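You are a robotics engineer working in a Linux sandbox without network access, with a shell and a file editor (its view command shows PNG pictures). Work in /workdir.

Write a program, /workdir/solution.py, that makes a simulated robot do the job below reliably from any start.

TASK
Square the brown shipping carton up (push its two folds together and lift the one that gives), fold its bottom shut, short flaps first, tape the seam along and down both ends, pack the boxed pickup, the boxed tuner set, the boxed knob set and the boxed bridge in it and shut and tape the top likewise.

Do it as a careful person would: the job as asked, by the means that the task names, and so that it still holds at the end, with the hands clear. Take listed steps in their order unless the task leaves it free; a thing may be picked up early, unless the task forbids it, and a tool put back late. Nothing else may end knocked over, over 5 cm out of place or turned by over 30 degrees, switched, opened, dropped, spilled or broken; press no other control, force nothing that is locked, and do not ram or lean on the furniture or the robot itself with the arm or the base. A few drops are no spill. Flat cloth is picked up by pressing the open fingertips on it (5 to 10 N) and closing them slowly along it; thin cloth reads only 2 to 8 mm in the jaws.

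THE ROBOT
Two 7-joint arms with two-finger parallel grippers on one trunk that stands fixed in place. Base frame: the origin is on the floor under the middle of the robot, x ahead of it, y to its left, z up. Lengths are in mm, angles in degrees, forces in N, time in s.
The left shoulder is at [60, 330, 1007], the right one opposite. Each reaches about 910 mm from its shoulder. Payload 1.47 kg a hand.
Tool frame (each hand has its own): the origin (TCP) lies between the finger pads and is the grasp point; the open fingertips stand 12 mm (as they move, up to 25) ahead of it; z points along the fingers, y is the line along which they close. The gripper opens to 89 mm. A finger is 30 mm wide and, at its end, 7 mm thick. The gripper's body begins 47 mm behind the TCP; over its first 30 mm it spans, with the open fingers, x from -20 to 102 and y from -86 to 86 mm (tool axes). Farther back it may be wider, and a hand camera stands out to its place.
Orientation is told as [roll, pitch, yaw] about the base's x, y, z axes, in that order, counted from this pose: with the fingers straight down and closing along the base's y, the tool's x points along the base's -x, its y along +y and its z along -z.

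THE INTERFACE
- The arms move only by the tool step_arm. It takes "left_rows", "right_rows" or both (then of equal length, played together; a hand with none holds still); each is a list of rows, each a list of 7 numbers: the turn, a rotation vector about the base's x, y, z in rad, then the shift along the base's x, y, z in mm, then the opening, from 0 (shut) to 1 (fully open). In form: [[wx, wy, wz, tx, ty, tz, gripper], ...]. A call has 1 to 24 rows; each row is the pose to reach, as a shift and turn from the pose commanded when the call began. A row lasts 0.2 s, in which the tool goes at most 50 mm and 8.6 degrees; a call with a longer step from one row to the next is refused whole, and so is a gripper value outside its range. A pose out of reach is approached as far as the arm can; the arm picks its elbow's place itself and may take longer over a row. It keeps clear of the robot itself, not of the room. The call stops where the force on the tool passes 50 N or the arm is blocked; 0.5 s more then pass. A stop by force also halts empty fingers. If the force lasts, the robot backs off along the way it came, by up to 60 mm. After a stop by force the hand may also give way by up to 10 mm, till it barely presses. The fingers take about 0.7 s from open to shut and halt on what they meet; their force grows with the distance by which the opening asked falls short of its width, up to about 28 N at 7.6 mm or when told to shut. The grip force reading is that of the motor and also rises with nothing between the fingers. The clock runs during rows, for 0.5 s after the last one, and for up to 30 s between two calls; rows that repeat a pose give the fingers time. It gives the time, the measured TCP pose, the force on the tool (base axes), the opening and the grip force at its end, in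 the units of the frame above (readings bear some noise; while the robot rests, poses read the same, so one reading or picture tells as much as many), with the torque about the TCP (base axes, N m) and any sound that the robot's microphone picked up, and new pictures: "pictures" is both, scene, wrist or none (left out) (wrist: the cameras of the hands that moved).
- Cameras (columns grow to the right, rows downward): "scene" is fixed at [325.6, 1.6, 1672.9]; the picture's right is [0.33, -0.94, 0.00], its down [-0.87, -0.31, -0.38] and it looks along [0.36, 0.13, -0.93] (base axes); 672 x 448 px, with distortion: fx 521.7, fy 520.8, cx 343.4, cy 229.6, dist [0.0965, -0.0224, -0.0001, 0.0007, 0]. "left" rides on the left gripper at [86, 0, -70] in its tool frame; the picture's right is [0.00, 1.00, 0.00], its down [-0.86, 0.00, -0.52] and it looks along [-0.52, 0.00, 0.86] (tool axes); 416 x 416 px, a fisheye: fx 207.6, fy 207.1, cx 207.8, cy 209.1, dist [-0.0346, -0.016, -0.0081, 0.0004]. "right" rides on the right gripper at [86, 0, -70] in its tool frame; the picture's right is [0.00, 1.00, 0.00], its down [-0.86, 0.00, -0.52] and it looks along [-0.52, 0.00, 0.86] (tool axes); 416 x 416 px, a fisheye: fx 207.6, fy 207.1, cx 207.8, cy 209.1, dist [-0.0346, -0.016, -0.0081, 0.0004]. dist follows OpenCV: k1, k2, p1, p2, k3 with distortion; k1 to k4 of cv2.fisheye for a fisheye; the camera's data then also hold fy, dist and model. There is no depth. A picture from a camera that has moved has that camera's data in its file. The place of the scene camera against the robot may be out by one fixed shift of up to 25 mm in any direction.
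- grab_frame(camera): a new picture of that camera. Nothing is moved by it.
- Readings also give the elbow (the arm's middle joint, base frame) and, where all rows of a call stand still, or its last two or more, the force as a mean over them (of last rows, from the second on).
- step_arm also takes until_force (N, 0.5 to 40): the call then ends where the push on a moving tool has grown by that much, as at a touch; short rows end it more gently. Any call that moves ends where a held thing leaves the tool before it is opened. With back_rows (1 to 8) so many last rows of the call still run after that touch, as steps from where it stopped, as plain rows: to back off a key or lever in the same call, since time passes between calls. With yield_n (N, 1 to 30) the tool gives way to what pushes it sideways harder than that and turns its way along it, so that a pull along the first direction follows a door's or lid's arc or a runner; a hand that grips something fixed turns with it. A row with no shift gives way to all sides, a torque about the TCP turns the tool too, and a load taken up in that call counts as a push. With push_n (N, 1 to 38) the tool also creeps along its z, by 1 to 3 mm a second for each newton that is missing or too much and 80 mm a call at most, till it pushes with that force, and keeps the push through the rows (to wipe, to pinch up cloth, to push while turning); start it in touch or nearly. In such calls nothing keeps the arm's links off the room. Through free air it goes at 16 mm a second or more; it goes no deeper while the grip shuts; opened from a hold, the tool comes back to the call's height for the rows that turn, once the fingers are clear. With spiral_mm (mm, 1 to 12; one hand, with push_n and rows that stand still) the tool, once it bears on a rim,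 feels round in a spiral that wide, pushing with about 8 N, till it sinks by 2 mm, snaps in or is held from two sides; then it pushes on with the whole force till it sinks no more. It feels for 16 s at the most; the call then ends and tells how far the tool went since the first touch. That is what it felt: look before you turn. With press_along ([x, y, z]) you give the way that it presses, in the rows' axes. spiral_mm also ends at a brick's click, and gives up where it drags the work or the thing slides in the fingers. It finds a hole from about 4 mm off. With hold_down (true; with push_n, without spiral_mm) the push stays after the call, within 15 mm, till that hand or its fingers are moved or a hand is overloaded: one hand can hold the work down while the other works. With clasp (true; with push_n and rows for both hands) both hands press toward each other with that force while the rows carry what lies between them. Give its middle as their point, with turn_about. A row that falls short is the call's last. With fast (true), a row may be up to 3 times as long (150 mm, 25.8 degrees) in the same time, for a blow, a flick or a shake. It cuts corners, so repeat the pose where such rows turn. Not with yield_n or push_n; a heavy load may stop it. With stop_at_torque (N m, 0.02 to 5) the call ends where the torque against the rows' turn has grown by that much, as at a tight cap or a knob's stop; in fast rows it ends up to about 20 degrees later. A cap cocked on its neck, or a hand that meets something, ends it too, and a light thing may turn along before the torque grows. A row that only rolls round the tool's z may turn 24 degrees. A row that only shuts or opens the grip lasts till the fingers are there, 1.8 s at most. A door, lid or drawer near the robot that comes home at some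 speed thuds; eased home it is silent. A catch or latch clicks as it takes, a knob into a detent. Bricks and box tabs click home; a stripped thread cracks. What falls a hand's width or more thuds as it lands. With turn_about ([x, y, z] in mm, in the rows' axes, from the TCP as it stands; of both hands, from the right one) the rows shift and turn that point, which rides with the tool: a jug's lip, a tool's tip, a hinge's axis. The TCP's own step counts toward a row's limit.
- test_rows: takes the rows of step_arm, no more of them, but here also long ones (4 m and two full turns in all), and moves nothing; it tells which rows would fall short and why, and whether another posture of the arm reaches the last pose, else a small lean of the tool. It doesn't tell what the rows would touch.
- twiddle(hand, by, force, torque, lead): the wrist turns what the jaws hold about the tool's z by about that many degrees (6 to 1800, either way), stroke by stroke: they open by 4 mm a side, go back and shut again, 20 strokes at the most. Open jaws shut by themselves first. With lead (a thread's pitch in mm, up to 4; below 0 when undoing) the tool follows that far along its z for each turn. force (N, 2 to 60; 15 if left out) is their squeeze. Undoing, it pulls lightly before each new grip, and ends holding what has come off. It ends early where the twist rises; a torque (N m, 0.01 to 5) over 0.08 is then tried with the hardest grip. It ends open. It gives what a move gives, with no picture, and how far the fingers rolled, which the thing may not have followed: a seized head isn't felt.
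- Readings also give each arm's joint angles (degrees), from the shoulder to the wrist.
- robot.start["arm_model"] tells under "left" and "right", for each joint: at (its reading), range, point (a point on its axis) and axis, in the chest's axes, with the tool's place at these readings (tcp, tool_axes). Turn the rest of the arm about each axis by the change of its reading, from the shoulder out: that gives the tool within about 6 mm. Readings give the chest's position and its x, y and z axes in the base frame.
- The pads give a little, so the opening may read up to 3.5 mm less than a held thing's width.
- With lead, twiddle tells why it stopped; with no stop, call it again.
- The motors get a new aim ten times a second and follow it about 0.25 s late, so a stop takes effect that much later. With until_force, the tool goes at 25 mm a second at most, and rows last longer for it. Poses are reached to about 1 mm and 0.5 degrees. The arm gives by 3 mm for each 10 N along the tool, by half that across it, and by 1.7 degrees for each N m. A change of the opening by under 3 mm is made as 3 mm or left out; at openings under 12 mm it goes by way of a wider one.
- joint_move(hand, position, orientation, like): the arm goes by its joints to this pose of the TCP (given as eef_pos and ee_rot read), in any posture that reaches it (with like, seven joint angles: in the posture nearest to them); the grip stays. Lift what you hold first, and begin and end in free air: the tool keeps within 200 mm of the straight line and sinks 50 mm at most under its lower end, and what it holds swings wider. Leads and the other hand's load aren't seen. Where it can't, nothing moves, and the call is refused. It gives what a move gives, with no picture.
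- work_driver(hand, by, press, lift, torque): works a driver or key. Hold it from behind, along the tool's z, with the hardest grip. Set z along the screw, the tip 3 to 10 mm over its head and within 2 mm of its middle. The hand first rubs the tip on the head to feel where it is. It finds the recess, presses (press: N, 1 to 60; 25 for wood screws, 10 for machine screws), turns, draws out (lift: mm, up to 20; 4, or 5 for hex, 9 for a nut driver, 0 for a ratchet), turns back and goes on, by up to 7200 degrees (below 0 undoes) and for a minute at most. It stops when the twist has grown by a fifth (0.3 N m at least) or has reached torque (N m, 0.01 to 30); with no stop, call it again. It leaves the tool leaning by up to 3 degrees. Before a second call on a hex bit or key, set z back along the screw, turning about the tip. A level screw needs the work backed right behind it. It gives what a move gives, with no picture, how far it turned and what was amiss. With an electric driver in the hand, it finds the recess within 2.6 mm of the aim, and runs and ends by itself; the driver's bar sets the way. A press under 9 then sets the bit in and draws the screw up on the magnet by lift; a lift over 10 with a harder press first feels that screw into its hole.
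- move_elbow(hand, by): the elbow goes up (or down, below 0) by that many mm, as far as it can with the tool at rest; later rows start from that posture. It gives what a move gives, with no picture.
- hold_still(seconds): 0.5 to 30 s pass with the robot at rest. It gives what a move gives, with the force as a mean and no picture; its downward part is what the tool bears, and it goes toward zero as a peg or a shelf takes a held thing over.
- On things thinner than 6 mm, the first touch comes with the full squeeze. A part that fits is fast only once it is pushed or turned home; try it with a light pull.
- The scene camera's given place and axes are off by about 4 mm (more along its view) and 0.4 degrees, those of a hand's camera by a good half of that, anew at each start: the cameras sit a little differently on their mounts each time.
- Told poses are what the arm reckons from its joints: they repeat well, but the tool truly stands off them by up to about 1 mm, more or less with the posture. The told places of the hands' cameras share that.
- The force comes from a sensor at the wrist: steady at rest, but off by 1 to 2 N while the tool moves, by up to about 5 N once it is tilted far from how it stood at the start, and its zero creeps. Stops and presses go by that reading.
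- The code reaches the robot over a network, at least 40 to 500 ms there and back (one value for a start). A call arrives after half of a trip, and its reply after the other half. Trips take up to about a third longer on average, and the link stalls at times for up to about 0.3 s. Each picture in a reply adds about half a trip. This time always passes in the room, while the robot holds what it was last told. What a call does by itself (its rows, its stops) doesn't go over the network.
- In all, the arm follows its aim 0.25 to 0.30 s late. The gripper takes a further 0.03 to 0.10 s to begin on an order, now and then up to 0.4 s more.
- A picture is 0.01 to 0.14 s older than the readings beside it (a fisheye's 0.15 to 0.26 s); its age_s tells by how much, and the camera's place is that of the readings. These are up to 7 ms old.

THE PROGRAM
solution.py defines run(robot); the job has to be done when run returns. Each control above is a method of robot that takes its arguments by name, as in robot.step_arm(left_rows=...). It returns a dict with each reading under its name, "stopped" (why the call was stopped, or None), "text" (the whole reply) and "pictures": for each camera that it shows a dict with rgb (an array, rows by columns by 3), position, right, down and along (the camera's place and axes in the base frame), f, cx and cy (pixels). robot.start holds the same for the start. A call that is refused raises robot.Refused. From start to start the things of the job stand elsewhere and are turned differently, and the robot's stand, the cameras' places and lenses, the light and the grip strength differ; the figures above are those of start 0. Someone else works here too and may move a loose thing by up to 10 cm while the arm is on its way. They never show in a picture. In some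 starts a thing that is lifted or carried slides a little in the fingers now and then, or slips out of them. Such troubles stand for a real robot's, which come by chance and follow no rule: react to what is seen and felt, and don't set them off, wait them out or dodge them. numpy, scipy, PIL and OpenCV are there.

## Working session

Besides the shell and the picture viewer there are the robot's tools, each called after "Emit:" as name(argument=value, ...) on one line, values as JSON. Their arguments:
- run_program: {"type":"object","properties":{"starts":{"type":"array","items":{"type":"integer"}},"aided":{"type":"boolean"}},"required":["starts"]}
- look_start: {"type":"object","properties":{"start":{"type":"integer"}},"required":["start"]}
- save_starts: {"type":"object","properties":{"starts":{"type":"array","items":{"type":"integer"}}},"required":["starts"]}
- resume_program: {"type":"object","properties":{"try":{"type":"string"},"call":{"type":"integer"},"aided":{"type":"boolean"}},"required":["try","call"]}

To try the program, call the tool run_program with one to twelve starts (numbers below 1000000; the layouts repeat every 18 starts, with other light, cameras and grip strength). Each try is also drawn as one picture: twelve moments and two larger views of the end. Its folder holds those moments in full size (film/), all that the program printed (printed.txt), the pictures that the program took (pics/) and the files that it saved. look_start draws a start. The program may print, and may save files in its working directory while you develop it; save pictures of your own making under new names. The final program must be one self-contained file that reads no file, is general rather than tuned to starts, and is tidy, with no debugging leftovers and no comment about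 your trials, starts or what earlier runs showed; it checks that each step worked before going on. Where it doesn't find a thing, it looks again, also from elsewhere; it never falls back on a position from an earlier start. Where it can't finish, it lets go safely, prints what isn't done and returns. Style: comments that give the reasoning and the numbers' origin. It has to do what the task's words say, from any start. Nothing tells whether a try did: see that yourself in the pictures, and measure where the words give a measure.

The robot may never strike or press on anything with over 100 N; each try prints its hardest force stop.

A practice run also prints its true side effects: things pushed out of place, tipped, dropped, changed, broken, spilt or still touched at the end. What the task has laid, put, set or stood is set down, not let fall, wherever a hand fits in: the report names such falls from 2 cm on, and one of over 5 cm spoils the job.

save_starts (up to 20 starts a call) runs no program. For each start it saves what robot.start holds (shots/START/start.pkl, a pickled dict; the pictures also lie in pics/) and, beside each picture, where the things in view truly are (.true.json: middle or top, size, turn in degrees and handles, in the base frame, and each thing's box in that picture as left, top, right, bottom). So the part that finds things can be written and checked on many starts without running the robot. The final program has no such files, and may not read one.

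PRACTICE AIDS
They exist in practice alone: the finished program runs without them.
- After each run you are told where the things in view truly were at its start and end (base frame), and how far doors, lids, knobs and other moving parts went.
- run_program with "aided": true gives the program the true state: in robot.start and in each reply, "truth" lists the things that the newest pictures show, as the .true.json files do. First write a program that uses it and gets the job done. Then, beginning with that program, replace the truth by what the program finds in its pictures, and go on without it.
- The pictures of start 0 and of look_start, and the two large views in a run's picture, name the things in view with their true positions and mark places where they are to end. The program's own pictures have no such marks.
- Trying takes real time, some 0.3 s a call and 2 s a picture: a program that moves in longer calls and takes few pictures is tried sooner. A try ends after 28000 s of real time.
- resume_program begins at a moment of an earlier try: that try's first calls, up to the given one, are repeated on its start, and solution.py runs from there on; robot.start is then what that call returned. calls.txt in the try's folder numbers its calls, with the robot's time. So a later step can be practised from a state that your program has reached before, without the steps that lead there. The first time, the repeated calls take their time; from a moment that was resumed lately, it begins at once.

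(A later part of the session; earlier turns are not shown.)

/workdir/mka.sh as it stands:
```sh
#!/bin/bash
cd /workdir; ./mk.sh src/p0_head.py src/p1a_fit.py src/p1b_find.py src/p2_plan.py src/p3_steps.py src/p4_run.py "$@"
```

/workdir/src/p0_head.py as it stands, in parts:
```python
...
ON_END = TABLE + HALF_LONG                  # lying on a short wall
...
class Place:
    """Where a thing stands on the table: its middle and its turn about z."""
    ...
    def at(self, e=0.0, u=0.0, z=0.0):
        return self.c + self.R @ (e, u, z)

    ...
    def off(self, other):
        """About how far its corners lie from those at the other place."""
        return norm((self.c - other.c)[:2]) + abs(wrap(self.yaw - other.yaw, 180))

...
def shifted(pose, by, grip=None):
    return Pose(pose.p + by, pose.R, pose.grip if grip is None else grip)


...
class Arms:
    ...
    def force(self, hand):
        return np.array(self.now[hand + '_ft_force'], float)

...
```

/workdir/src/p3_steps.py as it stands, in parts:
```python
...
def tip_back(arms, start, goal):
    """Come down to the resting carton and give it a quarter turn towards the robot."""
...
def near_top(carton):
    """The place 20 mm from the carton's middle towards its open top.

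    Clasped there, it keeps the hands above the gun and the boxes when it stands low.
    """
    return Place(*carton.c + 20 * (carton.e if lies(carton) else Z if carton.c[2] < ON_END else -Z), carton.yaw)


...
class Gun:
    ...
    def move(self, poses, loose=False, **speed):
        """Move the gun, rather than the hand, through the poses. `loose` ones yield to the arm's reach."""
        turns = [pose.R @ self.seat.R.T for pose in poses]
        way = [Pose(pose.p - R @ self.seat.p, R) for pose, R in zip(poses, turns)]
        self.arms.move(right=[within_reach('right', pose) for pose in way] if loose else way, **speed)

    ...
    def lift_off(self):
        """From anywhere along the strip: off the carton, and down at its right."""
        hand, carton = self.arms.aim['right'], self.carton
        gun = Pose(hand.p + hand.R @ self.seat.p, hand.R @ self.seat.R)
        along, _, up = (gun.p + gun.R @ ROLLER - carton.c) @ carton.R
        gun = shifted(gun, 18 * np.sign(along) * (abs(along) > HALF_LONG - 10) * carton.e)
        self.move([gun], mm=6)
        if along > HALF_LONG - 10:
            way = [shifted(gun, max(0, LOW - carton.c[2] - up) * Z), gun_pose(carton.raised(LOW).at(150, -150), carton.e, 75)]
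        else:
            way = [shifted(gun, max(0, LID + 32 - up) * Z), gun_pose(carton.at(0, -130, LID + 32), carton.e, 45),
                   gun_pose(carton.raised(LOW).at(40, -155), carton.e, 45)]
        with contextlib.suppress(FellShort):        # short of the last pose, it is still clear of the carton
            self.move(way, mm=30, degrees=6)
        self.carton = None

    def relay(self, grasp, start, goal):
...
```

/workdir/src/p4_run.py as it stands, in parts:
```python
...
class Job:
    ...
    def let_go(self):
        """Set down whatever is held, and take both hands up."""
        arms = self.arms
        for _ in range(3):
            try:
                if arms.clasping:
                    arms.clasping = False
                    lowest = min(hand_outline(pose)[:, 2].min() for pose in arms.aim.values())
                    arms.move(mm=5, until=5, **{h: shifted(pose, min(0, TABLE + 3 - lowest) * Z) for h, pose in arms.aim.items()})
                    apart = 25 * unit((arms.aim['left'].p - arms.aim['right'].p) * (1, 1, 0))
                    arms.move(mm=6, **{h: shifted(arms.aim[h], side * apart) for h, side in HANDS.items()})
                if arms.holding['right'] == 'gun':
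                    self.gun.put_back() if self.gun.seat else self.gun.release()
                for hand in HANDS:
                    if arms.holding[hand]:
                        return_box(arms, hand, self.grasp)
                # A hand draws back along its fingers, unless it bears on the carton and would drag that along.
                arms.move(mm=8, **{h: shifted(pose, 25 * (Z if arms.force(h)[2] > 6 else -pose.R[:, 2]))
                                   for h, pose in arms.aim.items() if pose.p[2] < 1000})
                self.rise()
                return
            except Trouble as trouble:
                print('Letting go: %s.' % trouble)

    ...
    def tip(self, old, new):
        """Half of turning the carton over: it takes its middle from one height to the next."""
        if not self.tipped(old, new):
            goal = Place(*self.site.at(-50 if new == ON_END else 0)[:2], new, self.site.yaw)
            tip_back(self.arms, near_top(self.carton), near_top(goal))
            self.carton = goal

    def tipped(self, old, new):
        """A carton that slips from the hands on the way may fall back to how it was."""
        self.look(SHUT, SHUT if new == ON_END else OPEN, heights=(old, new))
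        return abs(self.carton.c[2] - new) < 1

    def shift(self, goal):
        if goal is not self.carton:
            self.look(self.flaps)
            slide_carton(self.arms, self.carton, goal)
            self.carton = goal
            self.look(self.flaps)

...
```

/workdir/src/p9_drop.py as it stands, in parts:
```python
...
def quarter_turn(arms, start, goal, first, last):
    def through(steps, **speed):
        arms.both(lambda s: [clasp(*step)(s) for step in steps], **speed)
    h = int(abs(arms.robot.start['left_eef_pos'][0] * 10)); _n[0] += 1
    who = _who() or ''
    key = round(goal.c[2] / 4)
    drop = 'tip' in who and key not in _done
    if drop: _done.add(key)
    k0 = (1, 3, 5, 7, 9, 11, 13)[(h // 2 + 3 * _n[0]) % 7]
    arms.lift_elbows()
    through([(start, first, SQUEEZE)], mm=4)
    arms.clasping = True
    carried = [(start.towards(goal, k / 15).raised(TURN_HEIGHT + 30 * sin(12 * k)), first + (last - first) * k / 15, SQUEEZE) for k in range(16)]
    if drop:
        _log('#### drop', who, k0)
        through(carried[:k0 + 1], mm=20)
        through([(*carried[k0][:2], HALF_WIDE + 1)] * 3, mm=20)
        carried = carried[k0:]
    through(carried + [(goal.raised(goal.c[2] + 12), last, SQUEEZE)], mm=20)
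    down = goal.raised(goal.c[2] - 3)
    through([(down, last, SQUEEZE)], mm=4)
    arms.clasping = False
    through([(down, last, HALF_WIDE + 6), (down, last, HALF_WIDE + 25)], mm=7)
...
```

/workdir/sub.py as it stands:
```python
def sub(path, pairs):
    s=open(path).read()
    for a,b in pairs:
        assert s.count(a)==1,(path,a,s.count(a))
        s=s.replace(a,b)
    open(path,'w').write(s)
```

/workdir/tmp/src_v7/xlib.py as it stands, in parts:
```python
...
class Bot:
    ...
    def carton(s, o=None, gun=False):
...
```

```bash
cd /workdir && sed -n 120,427p src/p0_head.py
```

```text
        self.R = np.column_stack([self.e, self.u, Z])

    def __repr__(self):
        return '(%.0f, %.0f) turned %.0f' % (*self.c[:2], self.yaw)

    def at(self, e=0.0, u=0.0, z=0.0):
        return self.c + self.R @ (e, u, z)

    def raised(self, z):
        return Place(*self.c[:2], z, self.yaw)

    def towards(self, other, share):
        return Place(*(self.c + share * (other.c - self.c)), self.yaw + share * (other.yaw - self.yaw))

    def off(self, other):
        """About how far its corners lie from those at the other place."""
        return norm((self.c - other.c)[:2]) + abs(wrap(self.yaw - other.yaw, 180))

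    def corners(self, *half):
        return self.c + np.array(list(itertools.product(*((-h, h) for h in half)))) @ self.R.T

    def gap(self, points, *half):
        """Least distance of the points from a block here (below 0: inside)."""
        over = np.abs((points - self.c) @ self.R)[:, :len(half)] - half
        outside = np.linalg.norm(np.maximum(over, 0), axis=1)
        return float((outside + np.minimum(over.max(axis=1), 0)).min())


class Box(Place):
    """One of the boxes as it rests: its size along e, u and z, and whether its printed top is up."""

    def __init__(self, name, size, printed, place):
        super().__init__(*place.c, place.yaw)
        self.name, self.size, self.printed = name, np.array(size, float), printed

    def at_place(self, place):
        return Box(self.name, self.size, self.printed, place)


# ------------------------------------------------------------------ the hand

Pose = namedtuple('Pose', 'p R grip', defaults=[None])     # grip None: as it is
JAWS = 89.0
PAD = 15.0      # half the width of a finger


def tip_length(grip):
    """The fingertips swing forward as the jaws close."""
    return float(np.interp(grip, [0, 0.35, 0.7, 1], [25, 24.5, 21.5, 12]))


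def leaning(camera_side, lean=0.0, up=Z):
    """Fingers against `up`, the wrist leaning over to the camera's side."""
    side = unit(camera_side)
    return axes(-cos(lean) * up - sin(lean) * side, side)


def tips(point, R, grip, edge=0.0):
    """The fingers' ends at `point`; `edge` picks a place across their width."""
    return Pose(point - R @ (edge, 0, tip_length(grip)), R, grip)


def touching(point, normal, R, grip):
    """The foremost edge of the fingers on the plane through `point`."""
    ahead = PAD * abs(normal @ R[:, 0]) + (JAWS / 2 * grip + 7) * abs(normal @ R[:, 1])
    return tips(point + ahead * normal, R, grip)


def shifted(pose, by, grip=None):
    return Pose(pose.p + by, pose.R, pose.grip if grip is None else grip)


def moved_with(pose, old, new):
    """A pose planned for a thing at `old`, for the same thing at `new`."""
    R = turn(Z, wrap(new.yaw - old.yaw, 180))
    return Pose(new.c + R @ (pose.p - old.c), R @ pose.R, pose.grip)


def hand_outline(pose):
    """Points on the outside of the hand and the wrist."""
    w = pose.grip * JAWS
    rings = [(15, w / 2 + 7, tip_length(pose.grip)), (15, w / 2 + 13, -15), (8, 52 + 0.42 * w, -50),
             (30, 54, -50), (34, 54, -105), (37, 54, -160), (42, 42, -205), (48, 48, -250)]
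    points = [(i * x, j * y, z) for x, y, z in rings for i in (-1, 0, 1) for j in (-1, 0, 1)]
    camera = itertools.product((75, 110), (-13, 13), (-63, -97))
    plug = itertools.product((-58,), (-15, 15), (-80, -118))
    return pose.p + np.array([*points, *camera, *plug]) @ pose.R.T


def from_shoulder(hand, point):
    return point - (60, 330 * HANDS[hand], 1007)


def stretch(hand, pose):
    """Distance from the shoulder to the wrist; the straight arm makes 649.

    The wrist lies 247 behind the TCP and 76 to the side, which the arm turns
    to the shoulder (both from the arm's model).
    """
    z = pose.R[:, 2]
    v = from_shoulder(hand, pose.p - 247 * z)
    return math.hypot(v @ z, norm(np.cross(v, z)) - 76)


def within_reach(hand, pose):
    """The pose, drawn towards the shoulder as far as the reach needs."""
    home = -unit(from_shoulder(hand, pose.p) * (1, 1, 0))
    while stretch(hand, pose) > 632:
        pose = shifted(pose, 5 * home)
    return pose


def posture(hand, pose):
    """The joint angles that give a pose with the elbow straight up.

    From the arm's model: upper arm and forearm are 297.7 and 351.2 long and
    cranked by 10.2 and 12.7 degrees. The side to which the wrist's offset points
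    depends on the forearm's direction, so a few rounds are needed.
    """
    side, x, z = HANDS[hand], pose.R[:, 0], pose.R[:, 2]
    flange = from_shoulder(hand, pose.p - 247 * z)
    forearm = unit(flange) - 0.7 * Z
    for _ in range(4):
        offset = unit(forearm - z * (forearm @ z))
        wrist = flange - 76 * offset
        reach, out = min(max(norm(wrist), 60), 648), unit(wrist * (1, 1, 0))
        at_shoulder, at_wrist = (math.degrees(math.acos((a * a + reach ** 2 - b * b) / (2 * a * reach)))
                                 for a, b in ((297.7, 351.2), (351.2, 297.7)))
        shoulder = bearing((wrist[2], wrist @ out)) - at_shoulder - 10.2
        elbow = at_shoulder + at_wrist + 22.9
        forearm = sin(shoulder + elbow) * out + cos(shoulder + elbow) * Z
    across = np.array([-out[1], out[0], 0])
    under = cos(shoulder + elbow) * out - sin(shoulder + elbow) * Z
    return [-side * bearing(out), shoulder, 0, elbow, -side * bearing((z @ under, z @ across)),
            math.degrees(math.acos(np.clip(forearm @ z, -1, 1))), side * bearing((x @ offset, pose.R[:, 1] @ offset))]


def strain(hand, pose):
    """Degrees by which a pose comes near the joints' limits or the wrist's singularity."""
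    _, shoulder, _, elbow, roll, bend, spin = posture(hand, pose)
    return sum(max(0, over) for over in (-50 - shoulder, elbow - 168, abs(roll) - 155, 16 - bend, abs(spin) - 160,
                                         (stretch(hand, pose) - 610) / 2))


def twist(hand, pose):
    """The camera's side seen from the shoulder: the last joint's angle (limit 175)."""
    return wrap(bearing(pose.R[:, 0]) - bearing(from_shoulder(hand, pose.p)))


class Arms:
    """Turns lists of poses into rows, and keeps track of what was commanded."""

    def __init__(self, robot):
        self.robot, self.now = robot, robot.start
        self.heard = ''
        self.holding = dict.fromkeys(HANDS)     # the name of what each hand holds,
        self.shut_to = dict.fromkeys(HANDS)     # and the width that it read
        self.clasping = False
        self.sent = {h: self.pose(h) for h in HANDS}
        self.aim = dict(self.sent)      # differs from `sent` only after a stop

    def pose(self, hand):
        turned = Rotation.from_euler('xyz', self.now[hand + '_ee_rot'], degrees=True).as_matrix()
        return Pose(np.array(self.now[hand + '_eef_pos'], float), turned @ np.diag([-1.0, 1.0, -1.0]),
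                    min(1.0, self.width(hand) / JAWS))

    def force(self, hand):
        return np.array(self.now[hand + '_ft_force'], float)

    def width(self, hand):
        return self.now[hand + '_grip_width']

    def _call(self, control, **args):
        try:
            self.now = control(**args)
        except self.robot.Refused as refusal:
            raise Trouble('refused: %s' % refusal) from refusal

    def _rows(self, ways, mm, degrees):
        """Even steps along the ways; both hands reach each of their poses together."""
        last = {h: self.sent[h] for h in ways}
        rows = []
        for i in range(max(map(len, ways.values()))):
            goal = {h: way[min(i, len(way) - 1)] for h, way in ways.items()}
            # No move opens a hand that holds something.
            goal = {h: Pose(g.p, g.R, last[h].grip if g.grip is None or self.holding[h] else g.grip) for h, g in goal.items()}
            spin = {h: rotation_vector(goal[h].R @ last[h].R.T) for h in ways}
            count = max(1, *(math.ceil(max(norm(goal[h].p - last[h].p) / mm,
                                           math.degrees(norm(spin[h])) / degrees)) for h in ways))
            for share in np.arange(1, count + 1) / count:
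                rows.append({h: Pose(last[h].p + share * (goal[h].p - last[h].p),
                                     Rotation.from_rotvec(share * spin[h]).as_matrix() @ last[h].R,
                                     goal[h].grip) for h in ways})
            last = goal
        return rows

    def _send(self, rows, until):
        args = {h + '_rows': [[*map(float, rotation_vector(row[h].R @ self.sent[h].R.T)),
                               *map(float, row[h].p - self.sent[h].p), float(row[h].grip)]
                              for row in rows] for h in rows[0]}
        if until:
            args['until_force'] = until
        before = {h: self.pose(h) for h in HANDS}
        self._call(self.robot.step_arm, **args)
        self.heard += ' '.join(re.findall(r'heard:.*', self.now['text']))
        stopped = self.now['stopped']
        row = re.search(r'row (\d+)', stopped or '')
        done = min(int(row.group(1)), len(rows)) if row else len(rows)
        for h, pose in rows[done - 1].items():
            self.sent[h] = self.aim[h] = pose
        if stopped:
            # A stop sets the command of both hands to where they then were.
            for h in HANDS:
                there = self.pose(h) if h in rows[0] else before[h]
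                self.sent[h] = Pose(there.p, there.R, self.sent[h].grip)
                if h in rows[0]:
                    self.aim[h] = self.sent[h]
        return stopped, done

    def move(self, mm=40, degrees=8, until=None, **ways):
        """Move the named hands through their poses, `mm` and `degrees` a row.

        With `until`, a push of that many N ends the move; tells if it did.
        """
        ways = {h: [way] if isinstance(way, Pose) else way for h, way in ways.items()}
        self.heard = ''
        # A hand that only lets go may stay where the thing held it, until it is next moved.
        moving = [h for h, way in ways.items() if any(norm(pose.p - self.sent[h].p) > 0.1 for pose in way)]
        rows = self._rows(ways, mm, degrees) if ways else []
        while rows:
            stopped, done = self._send(rows[:24], until)
            self._check_held(stopped or '')
            if stopped:
                self._restore([h for h in HANDS if h not in ways])
                if until and 'as was asked' in stopped:
                    return True
                if 'left the tool' not in stopped:
                    raise Trouble(stopped)
                # That stop also comes when an empty hand just ends a push.
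                rows = self._rows({h: [row[h] for row in rows[done - 1:]] for h in ways}, max(mm, 10), degrees)
            else:
                self._check_reached(moving)
                rows = rows[done:]
        return False

    def _restore(self, hands):
        """Give a hand that was bearing on something its push back after a stop."""
        for h in hands:
            if norm(self.aim[h].p - self.sent[h].p) > 1.5:
                self._send(self._rows({h: [self.aim[h]]}, 10, 4), None)

    def _check_held(self, stopped):
        for h, thing in self.holding.items():
            if thing and ('left the tool' in stopped and h + ' hand' in stopped or self.width(h) < self.shut_to[h] - 2.5):
                self.holding[h] = None
                raise Dropped('the %s left the %s hand' % (thing, h), self.pose(h).p)

    def _check_reached(self, hands):
        def short():        # an arm gives by 0.6 mm for each N at the most
            return [h for h in hands if norm(self.pose(h).p - self.sent[h].p) > 5 + 0.9 * norm(self.force(h))]

        if short():         # it may only be late
            self._send([{h: self.sent[h] for h in hands}], None)
        for h in short():
            self.sent[h] = self.aim[h] = self.pose(h)._replace(grip=self.sent[h].grip)
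            raise FellShort('the %s hand fell short of its pose' % h)

    def both(self, way, **options):
        """Move both hands alike; `way` gives the poses for side 1 (left) or -1."""
        return self.move(**{h: way(side) for h, side in HANDS.items()}, **options)

    def grip(self, hand, grip):
        self.move(**{hand: shifted(self.aim[hand], 0, grip)})
        self.shut_to[hand] = self.width(hand)

    def swing(self, hand, goal):
        """The way to `goal` within reach, turning the wrist round the side that its joint allows."""
        start, way = self.aim[hand], []
        turned = twist(hand, goal) - twist(hand, start)
        count = math.ceil(max(abs(turned) / 31, norm(goal.p - start.p) / 155))
        for share in np.arange(1, count) / max(count, 1):
            p = start.p + share * (goal.p - start.p)
            heading = twist(hand, start) + share * turned + bearing(from_shoulder(hand, p))
            z = start.R[:, 2] + share * (goal.R[:, 2] - start.R[:, 2])
            way.append(within_reach(hand, Pose(p, axes(z, turn(Z, heading) @ X), goal.grip)))
        return way + [goal]

    def lift_elbows(self):
        """Rows let an elbow drift outwards, which brings a leaning hand in line with its forearm. The tool stays at rest."""
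        for hand in HANDS:
            if abs(self.now[hand + '_joint angles'][2]) > 15:
                self._call(self.robot.move_elbow, hand=hand, by=200)

    def folded_over(self, hand):
        """Whether the wrist has passed through its straight posture and bends the wrong way."""
        return self.now[hand + '_joint angles'][5] < 0

    def reset_posture(self, hand):
        """Undo the drift of all joints. The tool strays meanwhile, so it has to be in free air."""
        pose = self.aim[hand]
        if np.abs(np.subtract(self.now[hand + '_joint angles'], posture(hand, pose))).max() > 25:
            self.joint_move(hand, pose)

    def joint_move(self, hand, pose):
        angles = Rotation.from_matrix(pose.R @ np.diag([-1.0, 1.0, -1.0])).as_euler('xyz', degrees=True)
        self._call(self.robot.joint_move, hand=hand, position=pose.p.tolist(), orientation=angles.tolist(),
                   like=[float(a) for a in posture(hand, pose)])
        self.sent[hand] = self.aim[hand] = self.pose(hand)._replace(grip=self.sent[hand].grip)
```

```bash
cd /workdir && f=$(find runs/101_start216 -name moves.txt); awk '$1>337 && $1<378' $f | cut -c1-230; sed -n 1,110p src/p2_plan.py
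```

```text
337.8 go:1885 |l 628 155 1064 F -0.4 -1.0 -0.1 w89/0 q 16 21 -11 78 29 81 89 |r 620 -45 1063 F 0.2 -0.3 -0.2 w89/0 q 31 23 -16 77 31 75 102  
343.2 tip_back:1370 |l 652 174 871 F -0.9 -0.9 0.0 w62/0 q 1 75 -5 22 42 114 106 |r 647 -68 864 F -0.4 -0.4 1.7 w62/0 q 9 79 -4 18 46 109 116  
344.4 _check_reached:382 |l 652 173 871 F -1.0 -0.9 -0.2 w62/0 q 1 75 -5 22 42 114 106 |r 647 -68 864 F -0.4 -0.3 1.6 w62/0 q 9 78 -4 18 47 109 116  
345.6 let_go:1868 |l 652 174 872 F -1.1 -0.8 -0.3 w62/0 q 1 75 -4 22 42 114 106 |r 647 -72 867 F -0.4 -0.4 1.6 w62/0 q 8 76 -4 21 46 109 115  
346.6 _check_reached:382 |l 652 174 872 F -0.9 -0.7 -0.3 w62/0 q 0 75 -4 22 42 114 106 |r 647 -72 867 F -0.6 -0.5 1.6 w62/0 q 8 76 -4 21 46 109 115  
347.9 let_go:1868 |l 653 175 873 F -1.0 -0.8 -0.2 w62/0 q 0 75 -4 22 42 114 106 |r 648 -75 872 F -0.3 -0.3 1.7 w62/0 q 7 74 4 24 39 107 115  
348.9 _check_reached:382 |l 653 175 873 F -1.0 -0.6 -0.1 w62/0 q 0 75 -4 22 42 114 106 |r 648 -75 872 F -0.3 -0.2 1.5 w62/0 q 7 75 4 24 39 107 115  
350.2 let_go:1868 |l 654 180 877 F -1.2 -0.7 -0.3 w62/0 q -0 74 -4 22 41 115 106 |r 649 -79 875 F -0.5 -0.2 2.0 w62/0 q 6 75 4 22 39 108 116  
351.3 _check_reached:382 |l 654 180 877 F -1.1 -0.9 -0.3 w62/0 q -0 74 -4 22 41 115 106 |r 649 -80 874 F -0.2 -0.4 1.6 w62/0 q 6 75 4 22 39 108 116  
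353.8 rise:1879 |l 604 192 1014 F -1.3 -1.0 -0.2 w62/0 q 1 46 -6 50 41 116 104 |r 560 -111 986 F -0.4 -0.4 1.9 w62/0 q 7 34 -1 75 40 100 106  
355.6 _check_reached:382 |l 604 192 1014 F -1.3 -0.9 -0.2 w62/0 q 1 46 -6 50 41 116 104 |r 560 -111 987 F -0.4 -0.2 1.9 w62/0 q 7 34 -1 75 40 101 106  
359.0 unwind:1904 |l 399 450 1149 F -1.1 -0.6 -0.4 w62/0 q -17 17 -19 71 22 139 74  
364.7 unwind:1904 |r 400 -450 1150 F 0.0 -0.8 1.4 w62/0 q -19 18 -17 70 23 139 77  
369.7 go:1885 |l 486 172 1060 F 0.6 0.0 -0.7 w89/0 q -6 -5 25 107 2 78 108 |r 485 -229 1060 F -0.1 -0.4 0.1 w89/0 q -9 -9 20 110 3 78 100  


# ------------------------------------------------------------------ planning

def block_outline(place, long, wide):
    """Points round a block's footprint."""
    steps = np.linspace(-0.5, 0.5, 7)
    return np.array([place.at(a * long, b * wide) for a in steps for b in steps if 0.5 in (abs(a), abs(b))])


def gun_outline(gun):
    """Points round the gun as it lies: handle, roll and head (u is the roll's side)."""
    handle = [(e, u) for e in np.linspace(HANDLE_END, 20, 8) for u in (-HANDLE_HALF, HANDLE_HALF)]
    roll = [(ROLL[0] + ROLL_RADIUS * cos(a), -ROLL[1] + ROLL_RADIUS * sin(a)) for a in range(0, 360, 20)]
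    head = [(140, 15), (175, 0), (195, -33), (183, -46), (140, -25)]
    return np.array([gun.at(e, u) for e, u in handle + roll + head])


def packing_pose(carton):
    """The most that packing asks of an arm: a box above the flaps at the far end."""
    return entry_pose(stack_pose(carton, *BOXES['tuner set'], FLOOR, 14), FLOOR)


def parking_pose(carton, hand):
    """Where a hand waits while the other packs, with the carton in view."""
    return Pose(carton.at(-60, 230 * HANDS[hand], 230), leaning(HANDS[hand] * carton.u, 20), 1.0)


def reaches(hand, pose, carton, most):
    """Whether a hand gets to a pose with its arm stretched to `most`, and a hand's width clear of the parked one."""
    return stretch(hand, pose) < most and norm((pose.p - parking_pose(carton, OTHER[hand]).p)[:2]) > 172


def cheapest(places, quick, slow):
    """The place with the least sum of two costs; the slow one is only worked out where it can matter."""
    best, least = None, math.inf
    for cost, place in sorted(((quick(place), place) for place in places), key=lambda pair: pair[0]):
        if cost >= least:
            break
        cost += slow(place)
        if cost < least:
            best, least = place, cost
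    return best


class Bench:
    """What stands on the table, as last seen."""

    def __init__(self, mat, leaflet):
        # The table ends 25 mm before the mat and 20 to its right; to its left lie loose guitar parts.
        self.front, self.left = mat.c[0] - MAT_DEEP, mat.c[1] + MAT_WIDE
        self.area = (self.front - 25, mat.c[1] - MAT_WIDE - 20), (max(leaflet.c[0], mat.c[0] + MAT_DEEP) + 30, self.left + 170)
        self.leaflet = leaflet
        self.gun, self.boxes = None, dict.fromkeys(BOXES)       # the boxes that are still to be packed

    def before_leaflet(self, points):
        """The room between points and the leaflet. It leans back, and is 424 wide with nothing to its right."""
        to_foot = self.leaflet.c - points
        return np.min(np.maximum(to_foot @ (self.leaflet.e - 0.2 * Z), to_foot @ self.leaflet.u - 240))

    def box_outlines(self, but=None):
        return [block_outline(box, *box.size[:2]) for name, box in self.boxes.items() if name != but]

    def mistaken(self, unseen):
        """The boxes that were seen in one and the same place; the narrowest is 45 wide."""
        seen = [box for name, box in self.boxes.items() if name not in unseen]
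        return [box.name for box in seen if sum(norm(box.c - other.c) < 35 for other in seen) > 1]

    def squaring_place(self, flat, mirror, goal):
        """The nearest place where the fingers have room at both folds."""
        outlines = [gun_outline(self.gun), *self.box_outlines()]

        def crowding(place):
            corners = block_outline(place, 2 * HALF_HIGH, 2 * FLAT_WIDE + 80)
            total = 0.02 * place.off(flat) + 4 * (place.off(flat) > 1)
            total += max(0, 3 - flat.towards(place, 0.5).gap(outlines[0], FLAT_DEEP, FLAT_WIDE))
            for outline in outlines:
                # A finger stands 8 mm off its fold and is 30 wide; the pair spans 90.
                room = min(place.gap(outline, FLAT_DEEP, FLAT_WIDE), place.gap(outline, 45, FLAT_WIDE + 40))
                total += float(np.interp(room, [-200, 3, 6, 20], [410, 6, 2, 0]))
            total += max(0, self.front + 20 - corners[:, 0].min())      # flaps may overhang, walls not
            total += 0.3 * max(0, corners[:, 1].max() - self.left - 100)
            return total + 0.5 * max(0, abs(place.yaw + 5) - 15)

        def awkwardness(place):
            total = sum(strain(hand, beside_fold(place, side, 120)) for hand, side in HANDS.items())
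            total += self.tightness(tips(place.at(0, -65 * mirror, 20), leaning(-mirror * place.u, 32), 0.7, -PAD))
            return 0.3 * (total + pitches(*(lying_place(place, mirror), goal)[::mirror])[0])

        return cheapest((Place(flat.c[0] + dx, flat.c[1] + dy, TABLE, flat.yaw + turned)
                         for dx in range(-120, 41, 10) for dy in range(-90, 91, 10)
                         for turned in (0, -20, -10, -5, 5, 10, 20)), crowding, awkwardness)

    def standing_places(self, z):
        places = (Place(x, y, z, yaw) for x in range(360, 601, 10) for y in range(-160, 201, 10)
                  for yaw in (-18, -12, -6, 0))
        return [place for place in places if place.c[0] > self.front + 90 and place.c[1] < self.left]

    def taping_place(self, z, now=None):
        """Where the gun reaches both ends of the carton; it stays where it is `now` if that will do."""
        gun, boxes = gun_outline(self.gun), self.box_outlines()

        def crowding(place):
            total = max(0, 95 - place.gap(gun, HALF_LONG, HALF_WIDE))
            for box in boxes:
                gap = place.gap(box, HALF_LONG, HALF_WIDE)
                total += max(0, 30 - gap) + 0.05 * max(0, 75 - gap)
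            total += max(0, self.front + HALF_LONG - place.c[0]) + max(0, 255 - self.before_leaflet(place.raised(TABLE).c))
            total += max(0, place.c[1] + 60 - self.left) - 4 * (place is now)
            return total + 0.01 * abs(place.c[1] - 30) + 0.01 * abs(place.c[0] - 500) + 0.1 * abs(place.yaw + 6)
```

```bash
cd /workdir && cat > tmp/e_v8c.py <<'EOF'
from sub import sub
sub('src/p4_run.py', [
('''        if not self.tipped(old, new):
            goal = Place(*self.site.at(-50 if new == ON_END else 0)[:2], new, self.site.yaw)
            tip_back(self.arms, near_top(self.carton), near_top(goal))
            self.carton = goal
''', '''        if self.tipped(old, new):
            return
        start, goal = (Place(*self.site.at(-50 if z == ON_END else 0)[:2], z, self.site.yaw) for z in (old, new))
        if self.carton.off(start) > 60:     # hands that are pitched ahead have little reach to spare
            self.shift(start)
        tip_back(self.arms, near_top(self.carton), near_top(goal))
        self.carton = goal
'''),
('''                arms.move(mm=8, **{h: shifted(pose, 25 * (Z if arms.force(h)[2] > 6 else -pose.R[:, 2]))
                                   for h, pose in arms.aim.items() if pose.p[2] < 1000})
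''', '''                with contextlib.suppress(FellShort):
                    arms.move(mm=8, **{h: shifted(pose, 25 * (Z if arms.force(h)[2] > 6 else -pose.R[:, 2]))
                                       for h, pose in arms.aim.items() if pose.p[2] < 1000})
'''),
])
EOF
./py tmp/e_v8c.py; sed -i 's/k0 = (1, 3, 5, 7, 9, 11, 13)\[(h \/\/ 2 + 3 \* _n\[0\]) % 7\]/k0 = (3, 1, 5, 2, 4, 3, 2)[(h \/\/ 2 + 3 * _n[0]) % 7]/' src/p9_drop.py; grep -n "k0 =" src/p9_drop.py; ./mka.sh src/p9_dev.py src/p9_drop.py; grep -n "^def over" -A8 src/p3_steps.py
```

```text
13:    k0 = (3, 1, 5, 2, 4, 3, 2)[(h // 2 + 3 * _n[0]) % 7]
built
513:def over(hand, pose, height=CARRY_HEIGHT):
514-    return within_reach(hand, shifted(pose, (height - pose.p[2]) * Z))
515-
516-
517-def grasp_box(arms, hand, box, grasp):
518-    wide = box.size[1]
519-    if arms.move(mm=5, until=5, **{hand: grasp}):
520-        raise Trouble('the fingers came down on the ' + box.name)
521-    arms.grip(hand, (wide - 5.5) / JAWS)        # about 20 N, which spares the thin card
```

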